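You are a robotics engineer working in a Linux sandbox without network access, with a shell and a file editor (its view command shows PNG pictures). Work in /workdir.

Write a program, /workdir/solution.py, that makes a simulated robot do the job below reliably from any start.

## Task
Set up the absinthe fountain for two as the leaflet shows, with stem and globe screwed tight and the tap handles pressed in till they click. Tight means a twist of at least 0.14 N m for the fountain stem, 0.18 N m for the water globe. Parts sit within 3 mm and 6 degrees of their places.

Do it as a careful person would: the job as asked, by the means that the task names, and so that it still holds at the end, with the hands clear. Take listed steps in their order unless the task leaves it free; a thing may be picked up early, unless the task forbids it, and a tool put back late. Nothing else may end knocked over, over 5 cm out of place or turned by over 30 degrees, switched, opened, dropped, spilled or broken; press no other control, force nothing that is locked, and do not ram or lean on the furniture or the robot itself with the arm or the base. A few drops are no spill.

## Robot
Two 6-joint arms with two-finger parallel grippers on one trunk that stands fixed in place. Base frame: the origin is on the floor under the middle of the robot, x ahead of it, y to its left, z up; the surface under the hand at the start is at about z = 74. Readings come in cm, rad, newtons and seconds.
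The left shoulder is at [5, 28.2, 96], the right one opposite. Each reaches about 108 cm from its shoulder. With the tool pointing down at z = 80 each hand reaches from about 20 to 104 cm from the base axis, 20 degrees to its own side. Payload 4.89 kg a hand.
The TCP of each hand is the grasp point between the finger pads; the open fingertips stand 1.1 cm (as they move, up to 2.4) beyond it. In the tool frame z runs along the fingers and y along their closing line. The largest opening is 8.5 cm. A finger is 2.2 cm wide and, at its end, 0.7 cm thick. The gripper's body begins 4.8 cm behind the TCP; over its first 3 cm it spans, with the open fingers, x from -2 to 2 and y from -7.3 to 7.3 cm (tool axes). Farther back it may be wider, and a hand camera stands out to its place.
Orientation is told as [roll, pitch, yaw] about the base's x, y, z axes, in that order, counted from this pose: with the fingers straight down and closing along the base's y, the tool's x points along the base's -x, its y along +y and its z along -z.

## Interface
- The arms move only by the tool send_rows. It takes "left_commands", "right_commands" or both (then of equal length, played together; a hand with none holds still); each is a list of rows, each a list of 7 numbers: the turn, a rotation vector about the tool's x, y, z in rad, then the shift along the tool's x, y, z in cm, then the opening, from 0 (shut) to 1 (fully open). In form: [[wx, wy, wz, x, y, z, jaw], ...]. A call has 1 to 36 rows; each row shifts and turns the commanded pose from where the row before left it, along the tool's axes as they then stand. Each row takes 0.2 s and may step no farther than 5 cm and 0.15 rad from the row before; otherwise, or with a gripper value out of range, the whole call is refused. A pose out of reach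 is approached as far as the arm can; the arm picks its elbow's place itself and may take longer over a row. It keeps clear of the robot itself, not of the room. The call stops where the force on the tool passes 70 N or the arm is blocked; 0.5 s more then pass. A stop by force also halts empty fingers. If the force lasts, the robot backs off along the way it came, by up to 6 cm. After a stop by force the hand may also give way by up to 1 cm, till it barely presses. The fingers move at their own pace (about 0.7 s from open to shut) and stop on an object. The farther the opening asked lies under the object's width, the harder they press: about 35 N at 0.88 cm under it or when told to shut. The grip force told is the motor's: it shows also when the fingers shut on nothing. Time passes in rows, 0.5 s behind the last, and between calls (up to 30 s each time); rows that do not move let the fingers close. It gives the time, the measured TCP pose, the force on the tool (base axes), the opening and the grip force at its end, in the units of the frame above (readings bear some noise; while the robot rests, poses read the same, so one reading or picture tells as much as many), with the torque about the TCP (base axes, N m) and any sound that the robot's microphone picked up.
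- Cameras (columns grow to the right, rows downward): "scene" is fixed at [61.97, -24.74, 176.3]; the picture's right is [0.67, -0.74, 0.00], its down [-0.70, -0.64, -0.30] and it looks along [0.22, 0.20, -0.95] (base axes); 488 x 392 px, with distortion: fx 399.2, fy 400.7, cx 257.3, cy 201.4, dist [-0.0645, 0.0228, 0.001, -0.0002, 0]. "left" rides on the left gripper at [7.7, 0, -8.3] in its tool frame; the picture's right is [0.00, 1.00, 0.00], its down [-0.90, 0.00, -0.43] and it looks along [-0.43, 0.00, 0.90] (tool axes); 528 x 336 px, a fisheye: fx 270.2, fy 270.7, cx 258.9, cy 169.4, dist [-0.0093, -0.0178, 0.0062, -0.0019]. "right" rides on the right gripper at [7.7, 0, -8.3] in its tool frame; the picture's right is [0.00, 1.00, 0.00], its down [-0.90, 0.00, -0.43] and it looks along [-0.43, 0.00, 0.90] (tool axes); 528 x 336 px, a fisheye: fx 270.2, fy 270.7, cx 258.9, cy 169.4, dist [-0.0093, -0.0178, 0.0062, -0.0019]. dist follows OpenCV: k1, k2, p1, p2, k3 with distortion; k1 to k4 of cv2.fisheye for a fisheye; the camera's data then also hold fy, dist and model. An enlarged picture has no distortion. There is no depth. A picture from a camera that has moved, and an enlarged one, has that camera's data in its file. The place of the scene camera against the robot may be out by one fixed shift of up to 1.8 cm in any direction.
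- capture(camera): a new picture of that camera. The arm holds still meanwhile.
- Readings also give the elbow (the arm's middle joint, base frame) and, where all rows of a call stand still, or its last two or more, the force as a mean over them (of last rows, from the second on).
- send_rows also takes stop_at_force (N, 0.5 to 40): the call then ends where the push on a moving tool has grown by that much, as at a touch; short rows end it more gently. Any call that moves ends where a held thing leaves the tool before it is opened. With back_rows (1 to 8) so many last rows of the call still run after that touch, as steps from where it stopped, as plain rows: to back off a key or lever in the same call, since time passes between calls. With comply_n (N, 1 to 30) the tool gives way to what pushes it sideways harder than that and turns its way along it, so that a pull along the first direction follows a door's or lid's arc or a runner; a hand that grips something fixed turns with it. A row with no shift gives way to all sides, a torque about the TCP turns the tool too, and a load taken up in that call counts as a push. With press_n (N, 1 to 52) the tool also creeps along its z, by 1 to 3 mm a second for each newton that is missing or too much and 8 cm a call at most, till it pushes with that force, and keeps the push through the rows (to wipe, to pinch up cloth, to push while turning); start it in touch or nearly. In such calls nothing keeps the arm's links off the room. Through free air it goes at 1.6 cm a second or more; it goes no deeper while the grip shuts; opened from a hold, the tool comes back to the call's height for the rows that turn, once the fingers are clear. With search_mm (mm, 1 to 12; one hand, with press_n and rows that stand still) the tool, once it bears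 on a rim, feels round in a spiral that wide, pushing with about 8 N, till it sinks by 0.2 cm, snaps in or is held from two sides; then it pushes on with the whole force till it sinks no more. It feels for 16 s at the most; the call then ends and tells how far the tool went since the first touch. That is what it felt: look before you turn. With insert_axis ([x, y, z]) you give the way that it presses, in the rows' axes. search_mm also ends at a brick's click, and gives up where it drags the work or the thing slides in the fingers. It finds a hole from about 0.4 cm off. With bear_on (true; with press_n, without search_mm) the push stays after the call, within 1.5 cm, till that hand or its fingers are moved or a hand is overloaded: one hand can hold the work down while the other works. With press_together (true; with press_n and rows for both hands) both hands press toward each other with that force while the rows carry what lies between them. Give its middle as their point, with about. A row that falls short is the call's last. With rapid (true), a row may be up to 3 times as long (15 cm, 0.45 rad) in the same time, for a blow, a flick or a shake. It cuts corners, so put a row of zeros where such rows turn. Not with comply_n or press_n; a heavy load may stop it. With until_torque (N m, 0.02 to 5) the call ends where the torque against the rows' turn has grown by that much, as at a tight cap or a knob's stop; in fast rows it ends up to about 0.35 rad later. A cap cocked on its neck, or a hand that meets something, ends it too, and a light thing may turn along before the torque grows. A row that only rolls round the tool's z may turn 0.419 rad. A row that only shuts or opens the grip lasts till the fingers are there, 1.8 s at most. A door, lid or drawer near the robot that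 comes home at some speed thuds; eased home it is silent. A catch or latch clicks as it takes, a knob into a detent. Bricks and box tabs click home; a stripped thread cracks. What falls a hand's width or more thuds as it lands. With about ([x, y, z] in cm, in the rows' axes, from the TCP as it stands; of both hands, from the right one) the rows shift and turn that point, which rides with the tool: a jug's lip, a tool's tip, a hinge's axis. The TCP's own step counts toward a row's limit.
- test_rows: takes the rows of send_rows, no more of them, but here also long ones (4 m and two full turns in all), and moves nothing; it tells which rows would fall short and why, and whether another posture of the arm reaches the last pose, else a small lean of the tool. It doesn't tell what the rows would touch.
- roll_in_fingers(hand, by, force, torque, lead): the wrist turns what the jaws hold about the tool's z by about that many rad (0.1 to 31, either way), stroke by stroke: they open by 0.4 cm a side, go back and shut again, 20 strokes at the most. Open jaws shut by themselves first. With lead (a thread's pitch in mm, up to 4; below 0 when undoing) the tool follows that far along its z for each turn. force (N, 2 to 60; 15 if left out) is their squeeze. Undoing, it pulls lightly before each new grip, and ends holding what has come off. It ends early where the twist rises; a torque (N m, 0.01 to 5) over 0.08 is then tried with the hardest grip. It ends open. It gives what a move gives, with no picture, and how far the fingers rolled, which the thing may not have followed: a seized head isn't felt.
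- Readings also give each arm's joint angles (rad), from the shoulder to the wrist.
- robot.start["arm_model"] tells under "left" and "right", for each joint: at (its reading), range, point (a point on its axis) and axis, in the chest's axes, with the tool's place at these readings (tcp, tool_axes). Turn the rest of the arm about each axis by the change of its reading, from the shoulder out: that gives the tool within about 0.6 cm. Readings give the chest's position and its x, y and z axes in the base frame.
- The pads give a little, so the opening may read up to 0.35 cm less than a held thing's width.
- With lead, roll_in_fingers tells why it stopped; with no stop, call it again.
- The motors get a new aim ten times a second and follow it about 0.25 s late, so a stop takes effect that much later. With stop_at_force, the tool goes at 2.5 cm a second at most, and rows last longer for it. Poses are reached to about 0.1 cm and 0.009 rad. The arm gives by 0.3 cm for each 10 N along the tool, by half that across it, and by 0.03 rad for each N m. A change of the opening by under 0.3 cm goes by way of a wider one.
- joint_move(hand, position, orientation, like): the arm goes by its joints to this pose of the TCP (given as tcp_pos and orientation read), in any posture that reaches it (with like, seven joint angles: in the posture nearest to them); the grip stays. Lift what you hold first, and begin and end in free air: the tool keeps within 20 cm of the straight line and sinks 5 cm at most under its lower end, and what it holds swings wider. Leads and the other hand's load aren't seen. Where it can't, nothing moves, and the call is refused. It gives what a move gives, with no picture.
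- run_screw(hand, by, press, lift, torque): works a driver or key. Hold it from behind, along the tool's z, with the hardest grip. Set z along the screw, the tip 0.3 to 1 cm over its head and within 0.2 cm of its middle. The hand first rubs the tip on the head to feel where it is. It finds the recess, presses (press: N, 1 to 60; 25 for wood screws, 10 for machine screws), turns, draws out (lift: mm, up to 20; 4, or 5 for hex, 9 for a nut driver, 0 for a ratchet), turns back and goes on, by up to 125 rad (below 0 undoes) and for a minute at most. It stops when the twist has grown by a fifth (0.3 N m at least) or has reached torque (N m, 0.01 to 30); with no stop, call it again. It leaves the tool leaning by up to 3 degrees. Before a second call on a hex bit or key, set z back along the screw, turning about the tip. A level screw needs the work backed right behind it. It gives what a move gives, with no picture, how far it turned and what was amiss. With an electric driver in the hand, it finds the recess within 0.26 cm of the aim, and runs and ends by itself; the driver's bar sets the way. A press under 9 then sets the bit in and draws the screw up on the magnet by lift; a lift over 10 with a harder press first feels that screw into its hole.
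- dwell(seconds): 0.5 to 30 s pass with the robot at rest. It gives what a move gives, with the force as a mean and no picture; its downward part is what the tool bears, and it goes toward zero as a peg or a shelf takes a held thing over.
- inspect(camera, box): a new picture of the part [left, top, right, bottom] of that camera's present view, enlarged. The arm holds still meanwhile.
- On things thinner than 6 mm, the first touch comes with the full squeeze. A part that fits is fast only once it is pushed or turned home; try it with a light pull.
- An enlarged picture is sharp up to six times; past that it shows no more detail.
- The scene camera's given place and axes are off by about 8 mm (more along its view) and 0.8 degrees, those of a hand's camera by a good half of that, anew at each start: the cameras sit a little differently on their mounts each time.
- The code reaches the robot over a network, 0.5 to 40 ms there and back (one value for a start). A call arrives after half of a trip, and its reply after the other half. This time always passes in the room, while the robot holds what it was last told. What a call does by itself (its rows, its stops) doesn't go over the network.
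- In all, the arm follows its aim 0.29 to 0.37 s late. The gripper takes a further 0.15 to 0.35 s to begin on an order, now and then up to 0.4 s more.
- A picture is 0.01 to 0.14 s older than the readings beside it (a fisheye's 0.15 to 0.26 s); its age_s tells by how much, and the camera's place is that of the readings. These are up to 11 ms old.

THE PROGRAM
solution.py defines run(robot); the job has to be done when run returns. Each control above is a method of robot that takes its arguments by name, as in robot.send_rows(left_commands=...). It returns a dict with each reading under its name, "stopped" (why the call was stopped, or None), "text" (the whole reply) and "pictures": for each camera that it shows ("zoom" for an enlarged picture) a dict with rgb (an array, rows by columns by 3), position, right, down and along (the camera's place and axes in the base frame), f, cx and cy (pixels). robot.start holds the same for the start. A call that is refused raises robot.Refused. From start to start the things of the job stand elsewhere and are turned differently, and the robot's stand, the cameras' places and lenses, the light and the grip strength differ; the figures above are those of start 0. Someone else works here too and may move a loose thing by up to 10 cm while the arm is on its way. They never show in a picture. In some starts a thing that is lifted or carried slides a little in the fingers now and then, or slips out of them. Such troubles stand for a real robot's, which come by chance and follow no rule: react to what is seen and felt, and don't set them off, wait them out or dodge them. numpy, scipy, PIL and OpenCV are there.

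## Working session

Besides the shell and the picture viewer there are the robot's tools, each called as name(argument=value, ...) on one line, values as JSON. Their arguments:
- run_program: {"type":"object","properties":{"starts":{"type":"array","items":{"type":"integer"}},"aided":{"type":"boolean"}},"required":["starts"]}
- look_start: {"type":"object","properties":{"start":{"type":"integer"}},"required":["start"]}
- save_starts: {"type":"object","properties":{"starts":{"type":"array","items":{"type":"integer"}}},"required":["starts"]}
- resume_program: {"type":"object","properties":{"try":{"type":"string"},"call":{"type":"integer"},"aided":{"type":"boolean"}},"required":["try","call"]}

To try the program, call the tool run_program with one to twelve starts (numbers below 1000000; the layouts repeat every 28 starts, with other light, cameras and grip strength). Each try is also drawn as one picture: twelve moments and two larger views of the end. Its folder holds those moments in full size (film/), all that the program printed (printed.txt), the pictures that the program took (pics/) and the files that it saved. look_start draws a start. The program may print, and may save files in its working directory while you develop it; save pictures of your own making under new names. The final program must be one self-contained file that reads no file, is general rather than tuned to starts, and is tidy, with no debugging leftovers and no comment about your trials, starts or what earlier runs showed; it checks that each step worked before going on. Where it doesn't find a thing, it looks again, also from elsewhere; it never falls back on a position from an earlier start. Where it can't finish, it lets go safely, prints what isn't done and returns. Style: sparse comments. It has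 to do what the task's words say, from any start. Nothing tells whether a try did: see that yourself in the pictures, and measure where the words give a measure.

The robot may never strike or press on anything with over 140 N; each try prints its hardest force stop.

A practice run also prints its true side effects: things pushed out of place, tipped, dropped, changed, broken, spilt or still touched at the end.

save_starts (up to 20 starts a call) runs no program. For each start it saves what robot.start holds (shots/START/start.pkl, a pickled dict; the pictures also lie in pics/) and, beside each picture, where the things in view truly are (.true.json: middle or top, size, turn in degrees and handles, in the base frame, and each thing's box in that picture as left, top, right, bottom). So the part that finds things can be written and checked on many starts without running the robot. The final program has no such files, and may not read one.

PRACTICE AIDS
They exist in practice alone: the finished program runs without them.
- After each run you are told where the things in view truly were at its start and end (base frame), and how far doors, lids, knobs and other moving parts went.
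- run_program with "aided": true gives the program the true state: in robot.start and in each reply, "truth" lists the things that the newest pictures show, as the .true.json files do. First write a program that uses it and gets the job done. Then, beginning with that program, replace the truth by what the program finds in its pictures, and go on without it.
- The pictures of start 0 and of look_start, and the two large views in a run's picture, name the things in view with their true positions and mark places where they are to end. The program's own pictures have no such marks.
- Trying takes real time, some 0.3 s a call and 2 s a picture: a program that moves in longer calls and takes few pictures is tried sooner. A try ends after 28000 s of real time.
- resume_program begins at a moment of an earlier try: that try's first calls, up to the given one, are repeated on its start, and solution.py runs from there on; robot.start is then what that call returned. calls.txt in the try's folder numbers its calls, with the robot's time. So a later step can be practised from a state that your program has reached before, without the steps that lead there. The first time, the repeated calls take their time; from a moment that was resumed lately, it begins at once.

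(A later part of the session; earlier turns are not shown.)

```bash
cd /workdir; cat /tmp/sv_all.txt | tail -60; cat tools/sv.py; cat /tmp/show.sh; cat tools/fake.py
```

```text
009_start0 57s BAD [('stem', [73.0, 21.0, 83.0]), ('spoon', [104.0, -25.0, 75.0]), ('globe', [109.0, -32.0, 79.0])] [('basket', None)] board:0.65/0.64/0.94,0.33/0.60/0.60x,0.36/0.53/0.71x(4s) dryin:0.63/0.69/0.97,0.32/0.45/0.68x,0.31/0.44/0.29x(5s) baske:0.20/0.22/0.29x,0.18/0.21/0.00x,0.17/0.19/0.02x(1s) lid:0.57/0.58/1.00,0.25/0.29/0.09x,0.21/0.22/0.72x(1s) stem:0.38/0.36/0.21x,0.26/0.57/0.24,0.18/0.20/0.04x,0.18/0.20/0.02x(2s) glass:0.37/0.42/0.93,0.37/0.41/0.81,0.23/0.25/0.02x,0.21/0.27/0.16x(2s) spoon:0.44/0.40/0.77,0.35/0.51/0.43x,0.31/0.40/0.51x,0.29/0.39/0.51x(12s) spoon:0.37/0.43/0.78,0.23/0.30/0.00x,0.17/0.28/0.00x(3s) bar:0.51/0.49/1.00,0.23/0.20/0.00x,0.17/0.18/0.48x(9s) globe:0.25/0.41/0.26x,0.24/0.41/0.21x,0.21/0.40/0.06x,0.20/0.38/0.13x,0.21/0.37/0.14x,0.19/0.39/0.00x(10s) sugar:0.47/0.44/1.00,0.38/0.40/0.99,0.27/0.35/0.00x,0.15/0.37/0.00x(2s) handl:0.42/0.38/0.93,0.39/0.37/1.00,0.36/0.42/0.00x,0.31/0.37/0.00x(4s)
009_start8 23s ok   board:0.58/0.83/0.92,0.58/0.79/0.92,0.08/0.15/0.46x(1s) dryin:0.58/0.71/0.96?,0.32/0.46/0.65?,0.33/0.45/0.67?(1s) baske:0.49/0.68/0.83,0.17/0.32/0.53x,0.16/0.32/0.43x(1s) lid:0.57/0.61/0.98,0.19/0.30/0.51x,0.18/0.28/0.59x(1s) stem:0.50/0.63/0.40,0.37/0.41/0.29x,0.22/0.22/0.24x,0.17/0.18/0.23x(1s) glass:0.37/0.39/0.75,0.37/0.37/0.95,0.19/0.25/0.69x,0.14/0.21/0.73x(1s) spoon:0.56/0.61/0.67,0.55/0.55/0.70,0.29/0.36/0.43x,0.24/0.41/0.40x(3s) spoon:0.40/0.57/0.99,0.19/0.37/0.55x,0.12/0.26/0.63x(1s) bar:0.52/0.60/0.96,0.17/0.21/0.82x,0.15/0.20/0.64x(2s) globe:0.42/0.70/0.88,0.28/0.61/0.88x,0.23/0.46/0.79x,0.22/0.43/0.71x,0.18/0.37/0.79x,0.17/0.38/0.75x(7s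) sugar:0.50/0.49/1.00,0.40/0.46/1.00,0.26/0.23/0.99x,0.23/0.25/0.99x(1s) handl:0.45/0.38/0.94,0.34/0.36/0.96,0.27/0.21/0.99x,0.23/0.23/1.00x(2s)
010_start1 34s BAD [('base', [86.0, 22.0, 77.0]), ('board', [61.0, -11.0, 75.0]), ('basket', [90.0, 50.0, 76.0]), ('stem', [77.0, 38.0, 83.0]), ('glass', [88.0, -30.0, 79.0]), ('spoon', [69.0, -18.0, 75.0]), ('spoon', [62.0, -18.0, 75.0]), ('sugar', [61.0, -28.0, 75.0]), ('sugar', [76.0, -18.0, 75.0]), ('handle', [71.0, 27.0, 76.0]), ('handle', [67.0, -15.0, 76.0])] [('glass', None)] board:0.26/0.38/0.44x,0.14/0.19/0.58x,0.07/0.12/0.49x(3s) dryin:0.44/0.61/0.87,0.24/0.37/0.72x,0.23/0.38/0.40x(2s) baske:0.21/0.31/0.33x,0.18/0.30/0.45x,0.18/0.27/0.39x(1s) lid:0.33/0.50/0.85,0.17/0.27/0.51x,0.13/0.26/0.56x(1s) stem:0.31/0.40/0.28x,0.22/0.31/0.33,0.24/0.26/0.29x,0.23/0.26/0.30x(1s) glass:0.26/0.23/0.77x,0.20/0.26/0.49x,0.15/0.20/0.48x,0.11/0.18/0.66x(2s) spoon:0.40/0.46/0.71x,0.40/0.39/0.66x,0.23/0.37/0.43x,0.24/0.33/0.46x(3s) spoon:0.17/0.27/0.80,0.14/0.23/0.52x,0.14/0.19/0.35x(2s) bar:0.30/0.31/0.87,0.13/0.13/0.67x,0.11/0.14/0.43x(3s) globe:0.27/0.48/0.75,0.20/0.40/0.71x,0.17/0.39/0.70x,0.17/0.35/0.61x,0.16/0.34/0.66x,0.14/0.31/0.52x(9s) sugar:0.38/0.34/1.00x,0.30/0.33/1.00x,0.26/0.23/0.07x,0.21/0.23/0.90x(2s) handl:0.25/0.25/0.85x,0.19/0.32/0.11x,0.22/0.20/0.04x,0.19/0.21/0.26x(3s)
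010_start10 57s BAD [('board', [108.0, -26.0, 75.0]), ('lid', [69.0, -30.0, 76.0]), ('glass', [106.0, -22.0, 79.0]), ('spoon rest', [71.0, -33.0, 75.0]), ('globe', [108.0, -32.0, 79.0]), ('sugar', [114.0, -21.0, 75.0])]  board:0.35/0.60/0.48x,0.34/0.60/0.48x,0.30/0.53/0.28x(3s) dryin:0.64/0.70/1.00,0.31/0.45/0.33x,0.31/0.44/0.25x(4s) baske:0.60/0.69/1.00,0.19/0.19/0.98x,0.19/0.19/0.35x(1s) lid:0.25/0.31/0.68x,0.22/0.27/0.47x,0.20/0.25/0.66x(1s) stem:0.50/0.55/0.30,0.37/0.38/0.27x,0.23/0.25/0.35x,0.20/0.24/0.00x(2s) glass:0.34/0.43/0.93,0.24/0.26/0.15x,0.21/0.28/0.01x,0.19/0.27/0.01x(2s) spoon:0.59/0.37/0.76,0.44/0.42/0.76,0.35/0.52/0.57x,0.27/0.42/0.67x(11s) spoon:0.31/0.37/0.89x,0.20/0.31/0.36x,0.16/0.29/0.00x(3s) bar:0.53/0.43/0.99,0.18/0.19/0.39x,0.15/0.19/0.00x(10s) globe:0.26/0.38/0.31x,0.25/0.37/0.30x,0.22/0.41/0.04x,0.19/0.36/0.05x,0.18/0.37/0.04x,0.17/0.35/0.06x(10s) sugar:0.49/0.47/0.98,0.28/0.31/0.00x,0.22/0.31/0.00x,0.17/0.33/0.00x(3s) handl:0.44/0.46/0.99,0.42/0.41/1.00,0.22/0.40/0.00x,0.20/0.36/0.00x(6s)
010_start11 30s ok   board:0.52/0.77/0.87,0.52/0.72/0.87,0.25/0.34/0.44x(2s) dryin:0.61/0.71/0.97?,0.29/0.42/0.63?,0.28/0.40/0.47?(2s) baske:0.58/0.70/0.85,0.18/0.25/0.22x,0.16/0.24/0.33x(1s) lid:0.61/0.75/0.99,0.25/0.33/0.25x,0.21/0.31/0.29x(1s) stem:0.55/0.61/0.42,0.43/0.50/0.42x,0.46/0.43/0.40x,0.36/0.36/0.41(1s) glass:0.44/0.52/0.98,0.43/0.51/0.84,0.18/0.24/0.44x,0.17/0.23/0.42x(1s) spoon:0.58/0.58/0.65,0.55/0.54/0.67,0.32/0.43/0.59x,0.27/0.42/0.49x(4s) spoon:0.44/0.68/0.98,0.13/0.27/0.47x,0.07/0.13/0.72x(2s) bar:0.57/0.64/0.96,0.17/0.20/0.45x,0.17/0.20/0.57x(2s) globe:0.50/0.71/0.72,0.31/0.59/0.68x,0.25/0.48/0.58x,0.20/0.42/0.52x,0.19/0.41/0.58x,0.16/0.36/0.54x(9s) sugar:0.48/0.54/0.99,0.38/0.42/0.93,0.28/0.31/0.98x,0.25/0.25/0.95x(2s) handl:0.45/0.43/0.98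,0.43/0.37/0.95,0.22/0.16/0.47x,0.14/0.15/0.58x(2s)
010_start14 31s ok   board:0.60/0.87/0.85,0.60/0.83/0.85,0.27/0.41/0.67x(2s) dryin:0.63/0.78/0.95,0.29/0.47/0.52x,0.26/0.48/0.60x(3s) baske:0.55/0.75/0.99,0.15/0.26/0.36x,0.16/0.24/0.26x(1s) lid:0.58/0.69/0.99,0.24/0.27/0.23x,0.20/0.28/0.64x(1s) stem:0.34/0.67/0.54,0.31/0.49/0.48x,0.37/0.30/0.48x,0.32/0.29/0.48(2s) glass:0.42/0.51/0.94,0.37/0.46/0.85,0.17/0.25/0.31x,0.14/0.24/0.26x(2s) spoon:0.61/0.55/0.66,0.55/0.59/0.67,0.28/0.43/0.58x,0.23/0.44/0.34x(4s) spoon:0.45/0.61/0.95,0.13/0.27/0.37x,0.06/0.13/0.26x(1s) bar:0.56/0.60/0.78,0.20/0.21/0.97x,0.17/0.22/0.55x(3s) globe:0.49/0.72/0.66,0.34/0.68/0.61x,0.21/0.47/0.47x,0.19/0.41/0.46x,0.21/0.36/0.44x,0.16/0.34/0.47x(8s) sugar:0.48/0.50/1.00,0.50/0.46/0.99,0.22/0.32/0.83x,0.19/0.35/0.82x(1s) handl:0.42/0.42/0.94,0.35/0.41/1.00,0.15/0.25/0.84x,0.15/0.23/0.72x(2s)
010_start17 25s BAD [('sugar', [67.0, 48.0, 75.0]), ('handle', [78.0, 10.0, 76.0])]  board:0.62/0.82/0.96,0.62/0.77/0.96,0.14/0.36/0.65x(2s) dryin:0.67/0.79/1.00,0.37/0.46/0.72x,0.34/0.47/0.68x(2s) baske:0.57/0.71/0.89,0.18/0.25/0.20x,0.15/0.26/0.51x(1s) lid:0.57/0.67/0.98,0.22/0.27/0.17x,0.21/0.29/0.62x(1s) stem:0.56/0.61/0.30,0.45/0.44/0.27x,0.26/0.19/0.26,0.20/0.21/0.15x(1s) glass:0.44/0.20/0.84,0.30/0.36/0.96,0.18/0.20/0.67x,0.13/0.20/0.59x(1s) spoon:0.50/0.52/0.65,0.51/0.49/0.66,0.38/0.37/0.42x,0.20/0.32/0.54x(4s) spoon:0.39/0.59/0.91,0.19/0.21/0.41x(1s) bar:0.57/0.53/0.99,0.16/0.21/0.58x,0.11/0.21/0.20x(3s) globe:0.42/0.61/0.98,0.36/0.45/0.97,0.24/0.43/0.74,0.24/0.35/0.47x,0.21/0.39/0.72,0.17/0.41/0.72x(6s) sugar:0.42/0.45/1.00,0.28/0.21/0.98x,0.26/0.23/0.98x,0.12/0.26/0.10x(1s) handl:0.41/0.37/1.00,0.23/0.25/0.43x,0.20/0.25/0.55x,0.19/0.25/0.83x(2s)
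010_start3 52s BAD [('globe', [111.0, -34.0, 79.0])]  board:0.61/0.73/0.93,0.61/0.70/0.93,0.32/0.48/0.41x(3s) dryin:0.65/0.70/0.98,0.36/0.50/0.70x,0.30/0.43/0.36x(4s) baske:0.55/0.62/0.99,0.17/0.22/0.42x,0.19/0.18/0.27x(2s) lid:0.56/0.58/1.00,0.26/0.29/0.36x,0.21/0.26/0.71x(1s) stem:0.52/0.57/0.28,0.42/0.36/0.24x,0.24/0.22/0.27x,0.17/0.21/0.14x(2s) glass:0.42/0.48/0.73,0.32/0.48/0.96,0.21/0.22/0.25x,0.17/0.22/0.06x(1s) spoon:0.49/0.44/0.74,0.47/0.45/0.72,0.34/0.40/0.58x,0.32/0.43/0.56x(10s) spoon:0.41/0.56/1.00,0.28/0.38/0.37x,0.20/0.27/0.24x(3s) bar:0.55/0.50/0.99,0.21/0.22/0.65x,0.18/0.21/0.79x(10s) globe:0.25/0.42/0.16x,0.25/0.37/0.17x,0.24/0.39/0.12x,0.20/0.37/0.02x,0.19/0.34/0.30x,0.15/0.37/0.02x(10s) sugar:0.46/0.44/1.00,0.33/0.38/1.00,0.30/0.28/0.00x,0.25/0.29/0.00x(3s) handl:0.43/0.37/1.00,0.41/0.38/0.83,0.22/0.29/0.00x,0.20/0.30/0.61x(4s)
010_start4 41s ok   board:0.61/0.83/0.86,0.61/0.83/0.86,0.35/0.58/0.69x(3s) dryin:0.66/0.76/1.00,0.31/0.45/0.68x,0.23/0.43/0.35x(3s) baske:0.59/0.79/1.00,0.20/0.32/0.32x,0.17/0.22/0.26x(1s) lid:0.60/0.67/0.99,0.25/0.30/0.24x,0.17/0.28/0.67x(1s) stem:0.57/0.74/0.59,0.41/0.48/0.52x,0.24/0.28/0.44x(1s) glass:0.45/0.59/0.81,0.32/0.47/0.95,0.24/0.34/0.45x,0.21/0.30/0.41x(2s) spoon:0.61/0.56/0.70,0.55/0.52/0.72,0.28/0.44/0.53x,0.26/0.43/0.45x(6s) spoon:0.42/0.66/0.98,0.19/0.41/0.48x,0.14/0.36/0.54x(2s) bar:0.54/0.54/1.00,0.17/0.23/0.55x,0.18/0.21/0.47x(5s) globe:0.49/0.71/0.71,0.35/0.62/0.70x,0.27/0.53/0.56x,0.23/0.47/0.48x,0.20/0.44/0.65x,0.18/0.39/0.58x(12s) sugar:0.47/0.45/0.99,0.43/0.49/1.00,0.24/0.28/0.84x,0.22/0.29/0.90x(2s) handl:0.44/0.48/0.83,0.47/0.44/0.80,0.18/0.24/0.53x,0.19/0.21/0.55x(3s)
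010_start8 37s ok   board:0.59/0.84/0.92,0.60/0.81/0.92,0.08/0.15/0.47x(3s) dryin:0.62/0.76/0.95?,0.32/0.46/0.66?,0.33/0.43/0.67?(3s) baske:0.49/0.68/0.82,0.21/0.27/0.21x,0.16/0.28/0.50x(1s) lid:0.58/0.64/0.99,0.21/0.29/0.16x,0.17/0.31/0.49x(1s) stem:0.50/0.66/0.36,0.39/0.45/0.27x,0.20/0.22/0.25x,0.17/0.23/0.33x(2s) glass:0.37/0.42/0.97,0.33/0.38/0.75,0.19/0.24/0.67x,0.14/0.23/0.77x(2s) spoon:0.58/0.64/0.67,0.54/0.58/0.70,0.30/0.40/0.43x,0.25/0.42/0.43x(5s) spoon:0.41/0.61/0.99,0.15/0.37/0.55x,0.11/0.23/0.65x(2s) bar:0.52/0.62/0.97,0.16/0.20/0.62x,0.15/0.19/0.44x(4s) globe:0.42/0.70/0.89,0.27/0.64/0.89x,0.22/0.47/0.78x,0.19/0.43/0.72x,0.18/0.41/0.79x,0.16/0.36/0.72x(9s) sugar:0.53/0.54/1.00,0.40/0.44/1.00,0.27/0.27/1.00x,0.22/0.27/0.98x(2s) handl:0.46/0.40/0.95,0.41/0.45/0.97,0.17/0.19/0.44x,0.12/0.22/1.00x(2s)
011_start14 40s ok   board:0.60/0.87/0.85,0.59/0.84/0.85,0.27/0.41/0.67x(4s) dryin:0.62/0.77/0.95,0.28/0.46/0.66x,0.26/0.48/0.60x(3s) baske:0.56/0.75/0.99,0.19/0.25/0.25x,0.15/0.24/0.34x(1s) lid:0.57/0.67/0.99,0.24/0.27/0.23x,0.21/0.26/0.61x(1s) stem:0.53/0.66/0.55,0.34/0.47/0.47x,0.38/0.29/0.49x,0.27/0.27/0.47(2s) glass:0.42/0.51/0.94,0.37/0.45/0.85,0.18/0.26/0.32x,0.14/0.23/0.27x(2s) spoon:0.62/0.55/0.67,0.55/0.58/0.68,0.28/0.43/0.57x,0.24/0.44/0.37x(6s) spoon:0.44/0.63/0.95,0.13/0.26/0.36x,0.06/0.13/0.33x(2s) bar:0.56/0.60/0.78,0.17/0.22/0.55x,0.14/0.22/0.41x(4s) globe:0.49/0.72/0.67,0.33/0.68/0.61x,0.22/0.47/0.52x,0.20/0.39/0.54x,0.19/0.40/0.46x,0.17/0.35/0.52x(10s) sugar:0.49/0.46/0.99,0.48/0.45/1.00,0.24/0.25/0.95x,0.21/0.26/0.19x(2s) handl:0.39/0.39/0.94,0.36/0.40/1.00,0.21/0.20/0.24x,0.16/0.25/0.83x(3s)
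011_start3 35s ok   board:0.57/0.76/0.87,0.57/0.75/0.87,0.36/0.28/0.59x(3s) dryin:0.65/0.78/0.98,0.36/0.53/0.70x,0.29/0.44/0.48x(3s) baske:0.55/0.72/0.99,0.19/0.20/0.25x,0.18/0.22/0.62x(1s) lid:0.55/0.64/1.00,0.25/0.27/0.23x,0.22/0.30/0.72x(1s) stem:0.41/0.58/0.30,0.42/0.40/0.25x,0.24/0.25/0.26x,0.14/0.16/0.35x(2s) glass:0.42/0.41/0.91,0.30/0.46/0.96,0.15/0.23/0.50x,0.15/0.21/0.55x(2s) spoon:0.49/0.50/0.74,0.48/0.49/0.72,0.25/0.35/0.76x,0.20/0.37/0.51x(5s) spoon:0.41/0.61/0.99,0.14/0.15/0.59x(1s) bar:0.55/0.59/0.99,0.19/0.25/0.79x,0.15/0.19/0.48x(3s) globe:0.46/0.71/0.74,0.28/0.64/0.67x,0.21/0.47/0.58x,0.18/0.41/0.58x,0.17/0.37/0.54x,0.15/0.35/0.47x(8s) sugar:0.46/0.49/1.00,0.33/0.44/1.00,0.27/0.27/1.00x,0.22/0.28/0.90x(2s) handl:0.41/0.43/0.83,0.41/0.35/1.00,0.22/0.19/0.45x,0.16/0.18/0.54x(2s)
011_start7 40s ok   board:0.64/0.84/0.95,0.64/0.83/0.95,0.26/0.44/0.47x(3s) dryin:0.68/0.81/0.99,0.36/0.52/0.75x,0.36/0.50/0.63x(3s) baske:0.60/0.70/0.90,0.19/0.28/0.52x,0.18/0.25/0.57x(2s) lid:0.59/0.64/0.90,0.22/0.29/0.19x,0.21/0.30/0.62x(1s) stem:0.54/0.61/0.25,0.40/0.38/0.20x,0.16/0.24/0.59x,0.15/0.21/0.65x(2s) glass:0.39/0.39/0.99,0.26/0.45/0.97,0.23/0.22/0.60x,0.15/0.19/0.70x(2s) spoon:0.50/0.51/0.60,0.50/0.50/0.70,0.28/0.41/0.51x,0.24/0.39/0.55x(5s) spoon:0.41/0.60/0.92,0.20/0.27/0.61x,0.17/0.25/0.40x(2s) bar:0.57/0.61/1.00,0.19/0.20/0.48x,0.16/0.18/0.46x(3s) globe:0.43/0.60/0.80,0.34/0.62/0.82x,0.26/0.50/0.72x,0.22/0.43/0.71x,0.19/0.38/0.70x,0.19/0.34/0.71x(11s) sugar:0.41/0.43/1.00,0.38/0.48/1.00,0.23/0.24/0.97x,0.20/0.27/0.17x(2s) handl:0.51/0.49/1.00,0.43/0.35/1.00,0.17/0.29/0.93x,0.19/0.22/0.53x(4s)
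012_start0 41s ok   board:0.65/0.83/0.94,0.65/0.81/0.94,0.36/0.56/0.71x(4s) dryin:0.62/0.78/0.97,0.35/0.49/0.66x,0.32/0.52/0.68x(4s) baske:0.55/0.73/1.00,0.17/0.23/0.41x,0.17/0.21/0.64x(2s) lid:0.57/0.69/1.00,0.20/0.29/0.73x,0.20/0.29/0.71x(1s) stem:0.53/0.54/0.28,0.35/0.38/0.22x,0.12/0.14/0.26x,0.10/0.11/0.50x(2s) glass:0.39/0.49/1.00,0.37/0.36/0.81,0.18/0.20/0.75x,0.17/0.17/0.68x(3s) spoon:0.47/0.48/0.75,0.45/0.48/0.77,0.39/0.41/0.51x,0.34/0.42/0.45x(5s) spoon:0.39/0.60/1.00,0.19/0.29/0.61x,0.15/0.25/0.47x(2s) bar:0.51/0.54/1.00,0.18/0.18/0.52x,0.16/0.18/0.83x(4s) globe:0.40/0.61/0.97,0.33/0.52/0.96,0.22/0.40/0.82,0.18/0.42/0.81,0.17/0.41/0.88x,0.14/0.35/0.84x(9s) sugar:0.45/0.49/1.00,0.37/0.39/1.00,0.23/0.23/0.29x,0.21/0.25/0.97x(2s) handl:0.41/0.43/0.93,0.37/0.35/1.00,0.23/0.22/0.44x,0.21/0.22/0.46x(2s)
012_start10 37s ok   board:0.63/0.88/0.97,0.63/0.86/0.97,0.34/0.50/0.71x(3s) dryin:0.65/0.80/1.00,0.35/0.49/0.75x,0.31/0.44/0.61x(3s) baske:0.60/0.62/1.00,0.18/0.24/0.66x,0.15/0.23/0.60x(1s) lid:0.56/0.69/1.00,0.24/0.32/0.69x,0.19/0.28/0.67x(1s) stem:0.50/0.56/0.34,0.42/0.41/0.28x,0.25/0.27/0.33x,0.22/0.23/0.35x(2s) glass:0.39/0.42/1.00,0.33/0.41/0.96,0.21/0.21/0.67x,0.17/0.23/0.72x(2s) spoon:0.47/0.47/0.71,0.45/0.44/0.75,0.23/0.36/0.50x,0.24/0.34/0.49x(5s) spoon:0.41/0.58/0.99,0.16/0.26/0.75x,0.13/0.23/0.77x(2s) bar:0.54/0.45/0.99,0.15/0.16/0.57x,0.15/0.16/0.58x(3s) globe:0.39/0.59/0.97,0.33/0.44/0.97,0.23/0.43/0.84,0.23/0.42/0.87,0.18/0.40/0.81x,0.19/0.33/0.87x(10s) sugar:0.48/0.52/0.98,0.35/0.31/1.00,0.21/0.26/0.99x,0.20/0.24/0.99x(2s) handl:0.46/0.47/0.99,0.41/0.42/1.00,0.16/0.30/0.96x,0.18/0.25/0.94x(3s)
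"""Replays the survey's finder. usage: sv.py [-v] [kinds,..] runs"""
exec(open('/workdir/tools/dev.py').read())
import os
def load(run):
    D=pickle.load(open(f'/tmp/sv/{run}.pk','rb')); V=[]
    for pic,cam,tool,op,others,T in D['views']:
        v=View(pic,cam,tool); v.opening,v.others,v.T=op,others,T; V.append(v)
    w=World(); w.table=D['table']; w.things=[Thing(k,T) for k,T in D['things']]
    return w,V,D['truth']
def off(truth,t):
    c=[u for u in truth if KIND.get(u['name'])==t.kind]
    return min((norm(u['centre']-t.middle()) for u in c),default=-1)
if __name__=='__main__':
  args=[a for a in sys.argv[1:] if a[0]!='-']; VERB='-v' in sys.argv
  for run in args or sorted(f[:-3] for f in os.listdir('/tmp/sv')):
    w,V,truth=load(run); t0=time.process_time(); line=[]
    _find=globals().get('_find',find)
    def find(world,views,kind,*a,**k):
        t1=time.process_time(); r=_find(world,views,kind,*a,**k)
        line.append(f"{kind[:5]}:"+','.join((f"{s:.2f}" if not VERB else "%.2f/%.2f/%.2f"%t.info)+('' if 0<=off(truth,t)<0.8 else 'x' if off(truth,t)>0 else '?') for s,t in r)+(f'({time.process_time()-t1:.0f}s)' if VERB else ''))
        return r
    list_parts(w,V)
    bad=[(t.kind,t.middle().round().tolist()) for t in w.things if off(truth,t)>0.8 and t.kind!='leaflet']
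    print(run,f'{time.process_time()-t0:.0f}s','BAD' if bad or w.missing else 'ok',bad or '',w.missing or '',' '.join(line),flush=True)
#!/bin/bash
# show.sh RUN_startN from to [f]
D=/workdir/runs/$1/dbg.txt
(if [ -z "$4" ]; then grep -v "\] fit " $D; else cat $D; fi) | awk -v a=$2 -v b=$3 '{n=substr($1,2)+0; if(n>=a&&n<=b) print}' | sed 's/stopped in row/S/; s/ (\(left\|right\) hand)://; s/the force on the tool changed by as much as was asked.*heard/.. heard/; s/the force on the tool changed.*//; s/the commanded pose.*heard/.. heard/; s/the commanded pose.*//; s/{.stop_at_force.: \([0-9.]*\)}/f\1/; s/{.until_torque.: \([0-9.]*\)}/t\1/; s/, / /g; s/  */ /g' | cut -c1-${W:-170}
"""Offline check of the job's logic: kinematic robot, oracle vision. usage: fake.py [-v] [-d] starts..."""
exec(open('/workdir/tools/pl1.py').read().split("if __name__")[0])
import traceback,os
WORLDS=pickle.load(open('/workdir/tools/worlds.pk','rb'))
def truth_world(n):
    w=World(); w.table=WORLDS[n][0]; w.things=[Thing(k,T) for k,T in WORLDS[n][1]]
    for h,a in w.arms.items(): a.T=a.aim=home(h)
    return w
VERB='-v' in sys.argv; DIST='-d' in sys.argv
class Fake:
    class Refused(Exception): pass
    def __init__(s,n):
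        s.w=truth_world(n); s.start=pickle.load(open(f'/workdir/shots/{n}/start.pkl','rb')); s.rng=np.random.default_rng(n); s.t=0; s.calls=0; s.pics=0
        s.places=leaflet_places(s.w.one('base')); s.hold={h:None for h in HANDS}; s.cmd={h:home(h) for h in HANDS}; s.F={h:0 for h in HANDS}; s.tq={h:0 for h in HANDS}
        for t in s.w.things: t.turn=0; t.clicked=False; t.rest=t.T.copy()
        s.start={**s.start,**s.reply(None,'')}; s.hits=set(); s.slips=set()
    def reply(s,stopped,text):
        r=dict(stopped=stopped,text=text,time=s.t)
        for h,a in s.w.arms.items():
            r[h+'_tcp_pos']=a.T[:3,3].tolist(); r[h+'_orientation']=Rotation.from_matrix(a.T[:3,:3]@TOOL_DOWN.T).as_euler('xyz').tolist()
            r[h+'_ft_force']=[0,0,s.F[h]]; r[h+'_ft_torque']=[0,0,s.tq[h]]; r[h+'_gripper_width']=a.width
        return r
    def seat(s,t):
        for p in s.places:
            if p.kind==t.kind and norm((t.middle()-apply(p.drawn(),t.shape.middle))[:2])<0.35:
                z=p.drawn()[2,3]
                if t.kind in TWIST: z+=max(0,0.5-LEAD*t.turn)
                if t.kind=='handle' and not t.clicked: z+=0.3
                return z-t.T[2,3],p
        if norm((t.middle()-apply(t.rest,t.shape.middle))[:2])<0.4: return t.rest[2,3]-t.T[2,3],None
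        return TABLE_Z-t.skin()[:,2].min(),None
    def grab(s,h,jaw):
        a=s.w.arms[h]
        if s.hold[h] is not None:
            if jaw>a.width: t=s.hold[h]; t.T=shifted(t.T,s.seat(t)[0]*UP); s.hold[h]=a.load=None; a.width=jaw; s.F[h]=s.tq[h]=0; s.cmd[h]=a.T
            return
        if jaw<a.width-0.01:
            tip=fingertip(max(jaw,0.1)); G=np.mgrid[-1.1:1.1:9j,-a.width/2:a.width/2:0.04,tip-3.75:tip:31j].reshape(3,-1).T
            for t in s.w.things:
                if norm(t.middle()-a.T[:3,3])<t.shape.radius+4:
                    y=G[t.distance(apply(a.T,G),0.1)<0.02,1]
                    if len(y) and np.ptp(y)>jaw:
                        s.hold[h]=a.load=t; a.width=np.ptp(y); a.grip=shifted(inv(a.T)@t.T,vec(0,-(y.min()+y.max())/2,0)); return
        a.width=jaw
    def send_rows(s,left_commands=None,right_commands=None,stop_at_force=None,until_torque=None):
        s.calls+=1; stopped=None; text=''; C={h:c for h,c in (('left',left_commands),('right',right_commands)) if c}
        n=len(next(iter(C.values()))); assert 1<=n<=36 and all(len(c)==n for c in C.values()); assert stop_at_force is None or .5<=stop_at_force<=40
        for k in range(n):
            s.t+=0.2
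            for h,c in C.items():
                r=vec(*c[k]); a=s.w.arms[h]; assert np.isfinite(r).all() and 0<=r[6]<=1
                if norm(r[:3])>0.15 or norm(r[3:6])>5: print('  REFUSED',norm(r[:3]),norm(r[3:6])); raise s.Refused('row too long')
                before=s.cmd[h]; T=s.cmd[h]=before@pose(r[3:6],rot(r[:3])); t=s.hold[h]; q=joints_for(h,T)
                if joint_room(q)[0]<0: print('  OUT OF REACH',h,T[:3,3],q); s.cmd[h]=before; stopped='blocked'; break
                a.T=T
                if t is not None:
                    t.T=T@a.grip; deep,p=s.seat(t); s.F[h]=0
                    if p and t.kind in TWIST and deep>-0.3:
                        t.turn+=yaw_of(before@inv(T)); s.tq[h]=max(0,t.turn-0.5/LEAD)*0.65; deep=min(deep,0) if norm(r[:3])>0 else deep
                        if until_torque and s.tq[h]>until_torque+0.05: stopped='torque'
                    if deep>0:
                        a.T=shifted(T,deep*UP); t.T=a.T@a.grip; s.F[h]=deep/0.025
                        if stop_at_force and s.F[h]>stop_at_force: stopped='force'; s.F[h]=0
                        if t.kind=='handle' and p and s.F[h]>15 and not t.clicked: t.clicked=True; text='heard: click'
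                    if DIST and t not in s.slips and not p and -deep>2 and s.rng.random()<0.02 and t.kind not in ('bar',):
                        s.slips.add(t); s.hold[h]=a.load=None; a.width=r[6]*8.5; stopped='left the tool'
                        rests=RESTS[t.kind][2] or RESTS[t.kind][1][:1]; tilt,z=rests[0]
                        s.drop(t,pose(R=rot_z(s.rng.uniform(0,6.3)))@resting(t.shape,(rad(tilt),0,0),z),'slip')
                s.grab(h,r[6]*8.5)
                if norm(r[:6])>0:
                    B=gripper_balls(a.width); P=np.vstack([apply(a.T,B[:,:3]),arm_at(h,q)[1][0]]); rr=np.r_[B[:,3],ARM_RADII]
                    for u in s.w.things:
                        if u is not s.hold[h] and (h,u) not in s.hits and (d:=(u.distance(P,rr)-rr).min())<-0.05: s.hits.add((h,u)); print('  HIT',h,u.kind,round(d,2),'call',s.calls,TAG[0])
                    if (P[:,2]-rr).min()<73.97: print('  HIT table',TAG[0])
            if stopped: break
        if stopped:
            for h in C: s.cmd[h]=s.w.arms[h].T
        s.t+=0.5+(0.7 if n==1 else 0)
        return s.reply(stopped,text)
    def drop(s,t,T0,why):
        for r in np.r_[np.full(30,10),np.full(100,30)]:
            c=t.middle()*[1,1,0]+s.rng.uniform(3,r)*heading(s.rng.uniform(0,6.3)); T=shifted(T0,c); P=apply(T,t.shape.skin)
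            if s.w.from_rim(P).min()>2 and s.w.distance(P,np.full(len(P),3.),[u for u in s.w.things if u is not t],False).min()>2: t.T=t.rest=T; print('  *',why,t.kind,c[:2].round(),f'tilt {math.degrees(tilt_of(T)):.0f}'); return
    def capture(s,camera): s.pics+=1; return dict(pictures={camera:s.start['pictures'][camera].copy()})
    def inspect(s,camera,box): s.pics+=1; return dict(pictures={'zoom':s.start['pictures'][camera].copy()})
TAG=['']
def fit(world,views,thing,freedom,widest,frame=None):
    c=[u for u in R.w.things if u.kind==thing.kind]; u=min(c,key=lambda u:norm(u.middle()-thing.middle()))
    if norm(u.middle()-thing.middle())>0.7 or abs(tilt_of(u.T)-tilt_of(thing.T))>0.3: return 0.1
    thing.T=aligned(u.T,thing.T,u.shape); return 0.55
def find(world,views,kind,step,rests,count,centre=None,reach=0.,yaws=None):
    return [(0.5,Thing(kind,u.T)) for u in R.w.all(kind) if norm((u.middle()-centre)[:2])<reach and all(norm(u.middle()-t.middle())>1 for t in world.all(kind))]
def survey(rig):
    rig.world.table=R.w.table
    for k in RESTS:
        while k not in FURNITURE and len(R.w.all(k))<(2 if k in PAIRS else 1):
            t=Thing(k,pose((70,0,74))); t.turn=0; t.clicked=False; R.w.things.append(t); R.drop(t,resting(t.shape),'added')
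    rig.world.things=[Thing(t.kind,t.T) for t in R.w.things]
_take=take
def take(rig,p):
    G=inv(p.grip); k=p.thing.kind
    LINE.append(f"{k[:3]}:{p.hand[0].upper()}{math.degrees(math.acos(-G[2,2])):.0f}{'f' if G[2,0]>1e-3 else ''}"+(f'h{HOLDS[k].index(p.hold)}' if len(HOLDS[k])>1 else '')+(f'a{math.degrees(p.arc):.0f}' if k in TWIST and p.final else '')+('' if p.final else '>'))
    u=min(R.w.all(k),key=lambda u:norm(u.middle()-p.thing.middle()))
    if DIST and R.rng.random()<0.15 and not p.thing.placed: R.drop(u,shifted(resting(u.shape,rotvec(u.T[:3,:3])),0*UP),'moved')
    return _take(rig,p)
def traced(name):
    f=globals()[name]
    def g(*a,**k):
        TAG[0]=name; t0=time.process_time(); r=f(*a,**k); CPU[name]+=time.process_time()-t0
        if VERB: print('   ',name,f'{R.t:.0f}s cpu {time.process_time()-t0:.1f}',r if name=='vantage' else '')
        if name=='vantage' and not r: LINE.append('(blind)')
        return r
    globals()[name]=g
for _n in ('take','put','set_down','screw','press','vantage','let_go','search','trapped_parts','plan_move','go_home'): traced(_n)
for n in [int(a) for a in sys.argv[1:] if a[0]!='-']:
    R=Fake(n); LINE=[]; CPU=collections.Counter(); t0=time.process_time(); print(f'== {n}',flush=True)
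    try: run(R)
    except Exception: traceback.print_exc()
    off=[p.kind for p in R.places if min(norm(t.middle()-apply(p.drawn(),t.shape.middle)) for t in R.w.all(p.kind))>0.3]
    print(' ',' '.join(LINE)); print(f'  sim {R.t:.0f}s calls {R.calls} pics {R.pics} cpu {time.process_time()-t0:.0f}s',{k:round(v) for k,v in CPU.items() if v>5},'OFF' if off else 'OK',off or '',flush=True)
```

```bash
cd /workdir; pkill -f tools/sv.py; tail -4 /tmp/sv_all.txt | cut -c1-200; for s in 0 4 6 10 11 17; do echo == $s; grep -n "heard" runs/012_start$s/dbg.txt | sed 's/stopped in row/S/; s/the force on the tool changed by as much as was asked.*heard/.. heard/; s/the commanded pose.*heard/.. heard/' | cut -c1-200; done
```

```text
011_start3 35s ok   board:0.57/0.76/0.87,0.57/0.75/0.87,0.36/0.28/0.59x(3s) dryin:0.65/0.78/0.98,0.36/0.53/0.70x,0.29/0.44/0.48x(3s) baske:0.55/0.72/0.99,0.19/0.20/0.25x,0.18/0.22/0.62x(1s) lid:0.55/0
011_start7 40s ok   board:0.64/0.84/0.95,0.64/0.83/0.95,0.26/0.44/0.47x(3s) dryin:0.68/0.81/0.99,0.36/0.52/0.75x,0.36/0.50/0.63x(3s) baske:0.60/0.70/0.90,0.19/0.28/0.52x,0.18/0.25/0.57x(2s) lid:0.59/0
012_start0 41s ok   board:0.65/0.83/0.94,0.65/0.81/0.94,0.36/0.56/0.71x(4s) dryin:0.62/0.78/0.97,0.35/0.49/0.66x,0.32/0.52/0.68x(4s) baske:0.55/0.73/1.00,0.17/0.23/0.41x,0.17/0.21/0.64x(2s) lid:0.57/0
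012_start10 37s ok   board:0.63/0.88/0.97,0.63/0.86/0.97,0.34/0.50/0.71x(3s) dryin:0.65/0.80/1.00,0.35/0.49/0.75x,0.31/0.44/0.61x(3s) baske:0.60/0.62/1.00,0.18/0.24/0.66x,0.15/0.23/0.60x(1s) lid:0.56/
== 0
274:[193 479s]   . r 4  [84.05, -9.3, 98.25] F [0.4, 0.2, 2.9] T [0.13, 0.0, 0.01] w 0.57 33.4  heard: snap
491:[332 743s]   . l 27 {'stop_at_force': 3} [84.65, 5.11, 98.57] F [0.1, 0.4, 3.5] T [-0.16, 0.01, 0.01] w 0.6 33.1 S 27 (left hand): .. heard: snap stopped in row 27 (left hand): the force on the to
== 4
349:[240 576s]   . l 4  [88.35, -8.13, 97.86] F [-1.7, -0.2, 25.3] T [0.02, 0.15, -0.01] w 0.61 36.7  heard: snap
533:[366 827s]   . l 14 {'stop_at_force': 3} [75.36, -8.19, 98.2] F [2.8, -1.2, -0.2] T [-0.03, -0.01, -0.04] w 0.6 36.3 S 14 (left hand): .. heard: snap stopped in row 14 (left hand): the force on th
== 6
267:[201 511s]   . l 4  [96.39, 10.94, 98.29] F [0.2, 1.2, 3.7] T [-0.18, -0.01, 0.0] w 2.61 30.4  heard: snap
422:[303 716s]   . l 27 {'stop_at_force': 3} [92.85, -1.46, 98.58] F [0.2, 0.5, 2.4] T [0.06, -0.07, 0.01] w 2.6 30.6 S 27 (left hand): .. heard: snap stopped in row 27 (left hand): the force on the t
== 10
== 11
252:[190 462s]   . l 1  [82.59, 14.49, 98.2] F [0.3, 0.2, 1.1] T [-0.01, 0.04, -0.03] w 2.37 0.1  heard: snap
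467:[327 726s]   . l 4  [74.94, 6.39, 97.79] F [-1.5, 0.4, 41.4] T [0.03, 0.08, 0.01] w 0.61 37.7  heard: snap
== 17
270:[200 512s]   . l 4  [84.27, 9.69, 98.19] F [-0.5, 2.2, 4.8] T [-0.18, 0.02, -0.03] w 0.59 28.6  heard: snap
404:[289 682s]   . r 5 {'until_torque': 0.12} [84.17, 8.09, 98.47] F [-0.0, 0.1, 0.2] T [0.02, 0.0, 0.01] w 0.58 28.3  heard: pop
411:[293 690s]   . r 4  [84.23, 8.2, 98.22] F [0.3, 0.5, 3.0] T [-0.12, -0.01, 0.04] w 0.58 28.7  heard: snap
495:[347 785s]   . l 27 {'stop_at_force': 3} [83.61, -3.29, 98.49] F [-0.7, 1.4, 3.3] T [0.16, -0.04, -0.01] w 0.6 28.2 S 27 (left hand): .. heard: snap stopped in row 27 (left hand): the force on the
565:[393 872s]   . l 14  [67.09, 5.59, 105.14] F [0.1, -0.2, -0.1] T [0.0, 0.0, -0.01] w 2.4 0.0  heard: pop
570:[396 877s]   . r 4  [83.24, -4.27, 98.37] F [-0.5, -1.1, 4.0] T [0.15, 0.01, 0.0] w 0.6 28.7  heard: snap
```

```bash
cd /workdir; /tmp/show.sh 012_start4 228 246; echo; /tmp/show.sh 012_start11 172 193; echo; /tmp/show.sh 012_start11 312 332
```

```text
[228 558s] . l 4 [88.23 -8.09 98.01] F [-2.4 0.6 8.3] T [0.01 0.18 0.0] w 0.61 36.4 
[229 559s] . l 4 [88.21 -8.07 98.0] F [-0.8 -0.2 9.8] T [0.0 0.14 0.02] w 0.61 36.6 
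[230 560s] . l 4 [88.24 -8.1 98.0] F [-1.9 0.7 10.9] T [0.02 0.16 0.01] w 0.61 36.2 
[231 562s] . l 4 [88.25 -8.07 98.0] F [-2.6 -0.5 11.7] T [0.01 0.17 0.01] w 0.61 36.8 
[232 564s] . l 4 [88.23 -8.06 98.0] F [-0.5 -0.0 13.2] T [-0.02 0.09 0.0] w 0.61 36.3 
[233 565s] . l 4 [88.24 -8.11 97.99] F [-2.1 0.6 14.2] T [0.07 0.15 0.06] w 0.61 36.2 
[234 566s] . l 4 [88.24 -8.08 97.98] F [-2.3 -0.6 15.8] T [-0.03 0.14 0.0] w 0.61 36.3 
[235 568s] . l 4 [88.23 -8.13 97.98] F [-2.0 0.3 17.1] T [0.03 0.17 0.02] w 0.61 36.3 
[236 570s] . l 4 [88.23 -8.1 97.98] F [-1.9 -1.0 18.7] T [-0.01 0.13 -0.01] w 0.61 36.6 
[237 571s] . l 4 [88.23 -8.07 97.97] F [-1.3 -1.2 20.5] T [0.0 0.15 -0.01] w 0.61 36.7 
[238 572s] . l 4 [88.26 -8.1 97.95] F [-2.8 0.2 21.6] T [0.01 0.13 0.01] w 0.61 36.1 
[239 574s] . l 4 [88.24 -8.1 97.94] F [0.2 -0.6 23.5] T [0.03 0.07 -0.02] w 0.61 36.9 
[240 576s] . l 4 [88.35 -8.13 97.86] F [-1.7 -0.2 25.3] T [0.02 0.15 -0.01] w 0.61 36.7 heard: snap
[241 577s] . l 4 [88.39 -8.13 97.8] F [1.8 -0.8 25.5] T [0.05 0.0 0.0] w 0.61 36.5 
[242 579s] . l 4 [88.42 -8.13 97.77] F [1.6 -0.8 26.8] T [0.06 -0.02 0.02] w 0.61 36.7 
[243 580s] . l 4 [88.43 -8.13 97.76] F [0.7 -0.7 27.1] T [0.07 0.02 0.02] w 0.61 36.6 
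[244 582s] . l 4 [88.45 -8.16 97.75] F [-1.6 1.0 28.0] T [0.04 0.03 -0.07] w 0.61 36.5 
[245 583s] . l 4 [88.44 -8.15 97.74] F [0.3 -0.1 29.6] T [0.08 -0.01 -0.07] w 0.61 36.0 
[246 585s] . l 4 [88.45 -8.18 97.74] F [-4.1 0.9 30.6] T [0.06 0.01 -0.12] w 0.61 36.1 

[172 436s] . l 4 [82.63 14.5 98.17] F [-1.1 -0.9 14.5] T [-0.13 0.15 0.03] w 0.6 37.4 
[173 437s] . l 4 [82.63 14.5 98.17] F [-1.2 -1.2 16.5] T [-0.15 0.11 0.01] w 0.6 37.3 
[174 438s] . l 4 [82.63 14.5 98.16] F [-1.3 -0.8 18.1] T [-0.14 0.14 0.04] w 0.6 37.4 
[175 440s] . l 4 [82.64 14.48 98.16] F [-1.9 -0.7 21.0] T [-0.1 0.13 0.01] w 0.6 37.1 
[176 441s] . l 4 [82.65 14.49 98.15] F [-1.2 -1.8 22.5] T [-0.17 0.15 0.04] w 0.6 37.2 
[177 443s] . l 4 [82.66 14.46 98.15] F [-2.0 -0.6 24.1] T [-0.13 0.12 0.0] w 0.6 37.2 
[178 444s] . l 4 [82.65 14.47 98.15] F [-1.6 -1.7 25.8] T [-0.15 0.16 -0.01] w 0.6 37.5 
[179 446s] . l 4 [82.64 14.48 98.14] F [-2.2 -1.5 27.6] T [-0.19 0.13 0.0] w 0.6 38.1 
[180 447s] . l 4 [82.68 14.44 98.14] F [-2.4 -0.1 30.9] T [-0.1 0.16 0.03] w 0.6 37.1 
[181 449s] . l 4 [82.66 14.45 98.13] F [-0.4 -0.6 32.5] T [-0.15 0.13 0.02] w 0.6 37.2 
[182 450s] . l 4 [82.67 14.45 98.13] F [-2.0 -1.6 33.9] T [-0.1 0.12 0.0] w 0.6 37.4 
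[183 452s] . l 4 [82.68 14.45 98.12] F [-2.0 -1.1 35.7] T [-0.11 0.13 0.02] w 0.6 37.5 
[184 453s] . l 4 [82.67 14.46 98.1] F [-0.7 -0.4 37.6] T [-0.04 0.03 0.02] w 0.6 37.2 
[185 454s] . l 4 [82.67 14.48 98.07] F [-1.4 -0.8 39.2] T [-0.02 0.11 -0.02] w 0.6 38.3 
[186 456s] . l 4 [82.66 14.5 98.04] F [0.1 0.5 42.2] T [-0.03 0.0 -0.03] w 0.6 37.4 
[187 457s] . l 3 [82.62 14.56 98.07] F [2.7 0.7 26.5] T [0.05 -0.11 0.0] w 0.6 37.5 
[188 458s] . l 3 [82.58 14.6 98.12] F [4.1 2.5 18.0] T [0.08 -0.13 -0.01] w 0.6 37.9 
[189 460s] . l 3 [82.63 14.55 98.15] F [2.1 3.7 11.2] T [0.1 -0.12 0.0] w 0.6 37.2 
[189 460s] TROUBLE handle the handle did not click
[189 460s] > let_go
[190 462s] . l 1 [82.59 14.49 98.2] F [0.3 0.2 1.1] T [-0.01 0.04 -0.03] w 2.37 0.1 heard: snap
[191 466s] . l 16 f2.5 [80.51 12.45 103.91] F [-0.2 0.0 0.2] T [0.01 -0.01 0.04] w 2.37 0.0 
[192 470s] . l 18 [40.91 23.54 123.93] F [-0.4 -0.0 -0.1] T [-0.01 0.01 -0.01] w 2.37 0.2 
[193 474s] . r 18 [41.02 -23.54 123.75] F [-0.2 -0.3 -0.1] T [-0.01 -0.02 -0.01] w 8.52 0.1 
[193 474s] > check_base

[312 704s] . l 4 [74.99 6.57 98.01] F [0.4 0.5 7.6] T [0.09 -0.09 0.02] w 0.61 37.5 
[313 706s] . l 4 [75.0 6.57 97.99] F [0.4 0.5 9.7] T [0.06 -0.08 0.02] w 0.61 37.2 
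[314 707s] . l 4 [75.01 6.56 97.97] F [0.4 0.3 11.4] T [0.09 -0.05 0.0] w 0.61 37.8 
[315 709s] . l 4 [74.99 6.56 97.96] F [1.4 0.6 13.8] T [0.14 -0.14 -0.01] w 0.61 37.7 
[316 710s] . l 4 [74.97 6.57 97.95] F [1.6 0.8 17.7] T [0.11 -0.14 0.0] w 0.61 37.7 
[317 712s] . l 4 [75.01 6.54 97.95] F [0.7 1.2 20.1] T [0.14 -0.08 0.0] w 0.61 37.7 
[318 713s] . l 4 [75.0 6.54 97.94] F [1.5 1.0 21.7] T [0.14 -0.1 -0.04] w 0.61 37.7 
[319 714s] . l 4 [74.99 6.54 97.94] F [1.6 0.7 23.9] T [0.13 -0.11 0.0] w 0.61 37.4 
[320 716s] . l 4 [75.01 6.54 97.92] F [1.6 0.5 25.9] T [0.13 -0.12 0.02] w 0.61 37.1 
[321 717s] . l 4 [75.04 6.51 97.92] F [-1.0 1.2 30.2] T [0.18 -0.06 0.0] w 0.61 37.4 
[322 719s] . l 4 [75.03 6.51 97.91] F [0.2 0.9 31.8] T [0.13 -0.03 -0.03] w 0.61 37.2 
[323 720s] . l 4 [75.03 6.52 97.91] F [0.2 0.9 34.1] T [0.15 -0.03 -0.03] w 0.61 37.9 
[324 722s] . l 4 [75.02 6.51 97.9] F [-0.1 0.4 36.1] T [0.11 -0.01 -0.01] w 0.61 37.3 
[325 723s] . l 4 [75.02 6.51 97.89] F [-0.2 0.9 37.9] T [0.11 -0.01 -0.02] w 0.61 37.7 
[326 725s] . l 4 [74.98 6.49 97.85] F [0.7 1.4 39.1] T [0.06 0.07 0.0] w 0.61 37.6 
[327 726s] . l 4 [74.94 6.39 97.79] F [-1.5 0.4 41.4] T [0.03 0.08 0.01] w 0.61 37.7 heard: snap
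[328 728s] . l 4 [74.92 6.39 97.77] F [-0.3 -1.5 43.5] T [0.02 0.13 -0.01] w 0.61 37.0 
[329 729s] . l 3 [74.94 6.39 97.78] F [-1.9 -3.0 27.3] T [0.0 0.02 -0.01] w 0.61 36.8 
[330 730s] . l 3 [74.96 6.39 97.8] F [-2.9 -3.2 14.9] T [0.08 -0.08 0.01] w 0.61 36.8 
[331 731s] . l 3 [74.95 6.42 97.81] F [-1.8 -3.5 9.1] T [-0.01 -0.02 -0.06] w 0.61 37.7 
[331 731s] TROUBLE handle the handle did not click
[331 731s] > let_go
[332 734s] . l 1 [74.94 6.43 97.86] F [-0.2 -0.0 1.1] T [-0.04 0.04 0.0] w 2.43 0.0 
```

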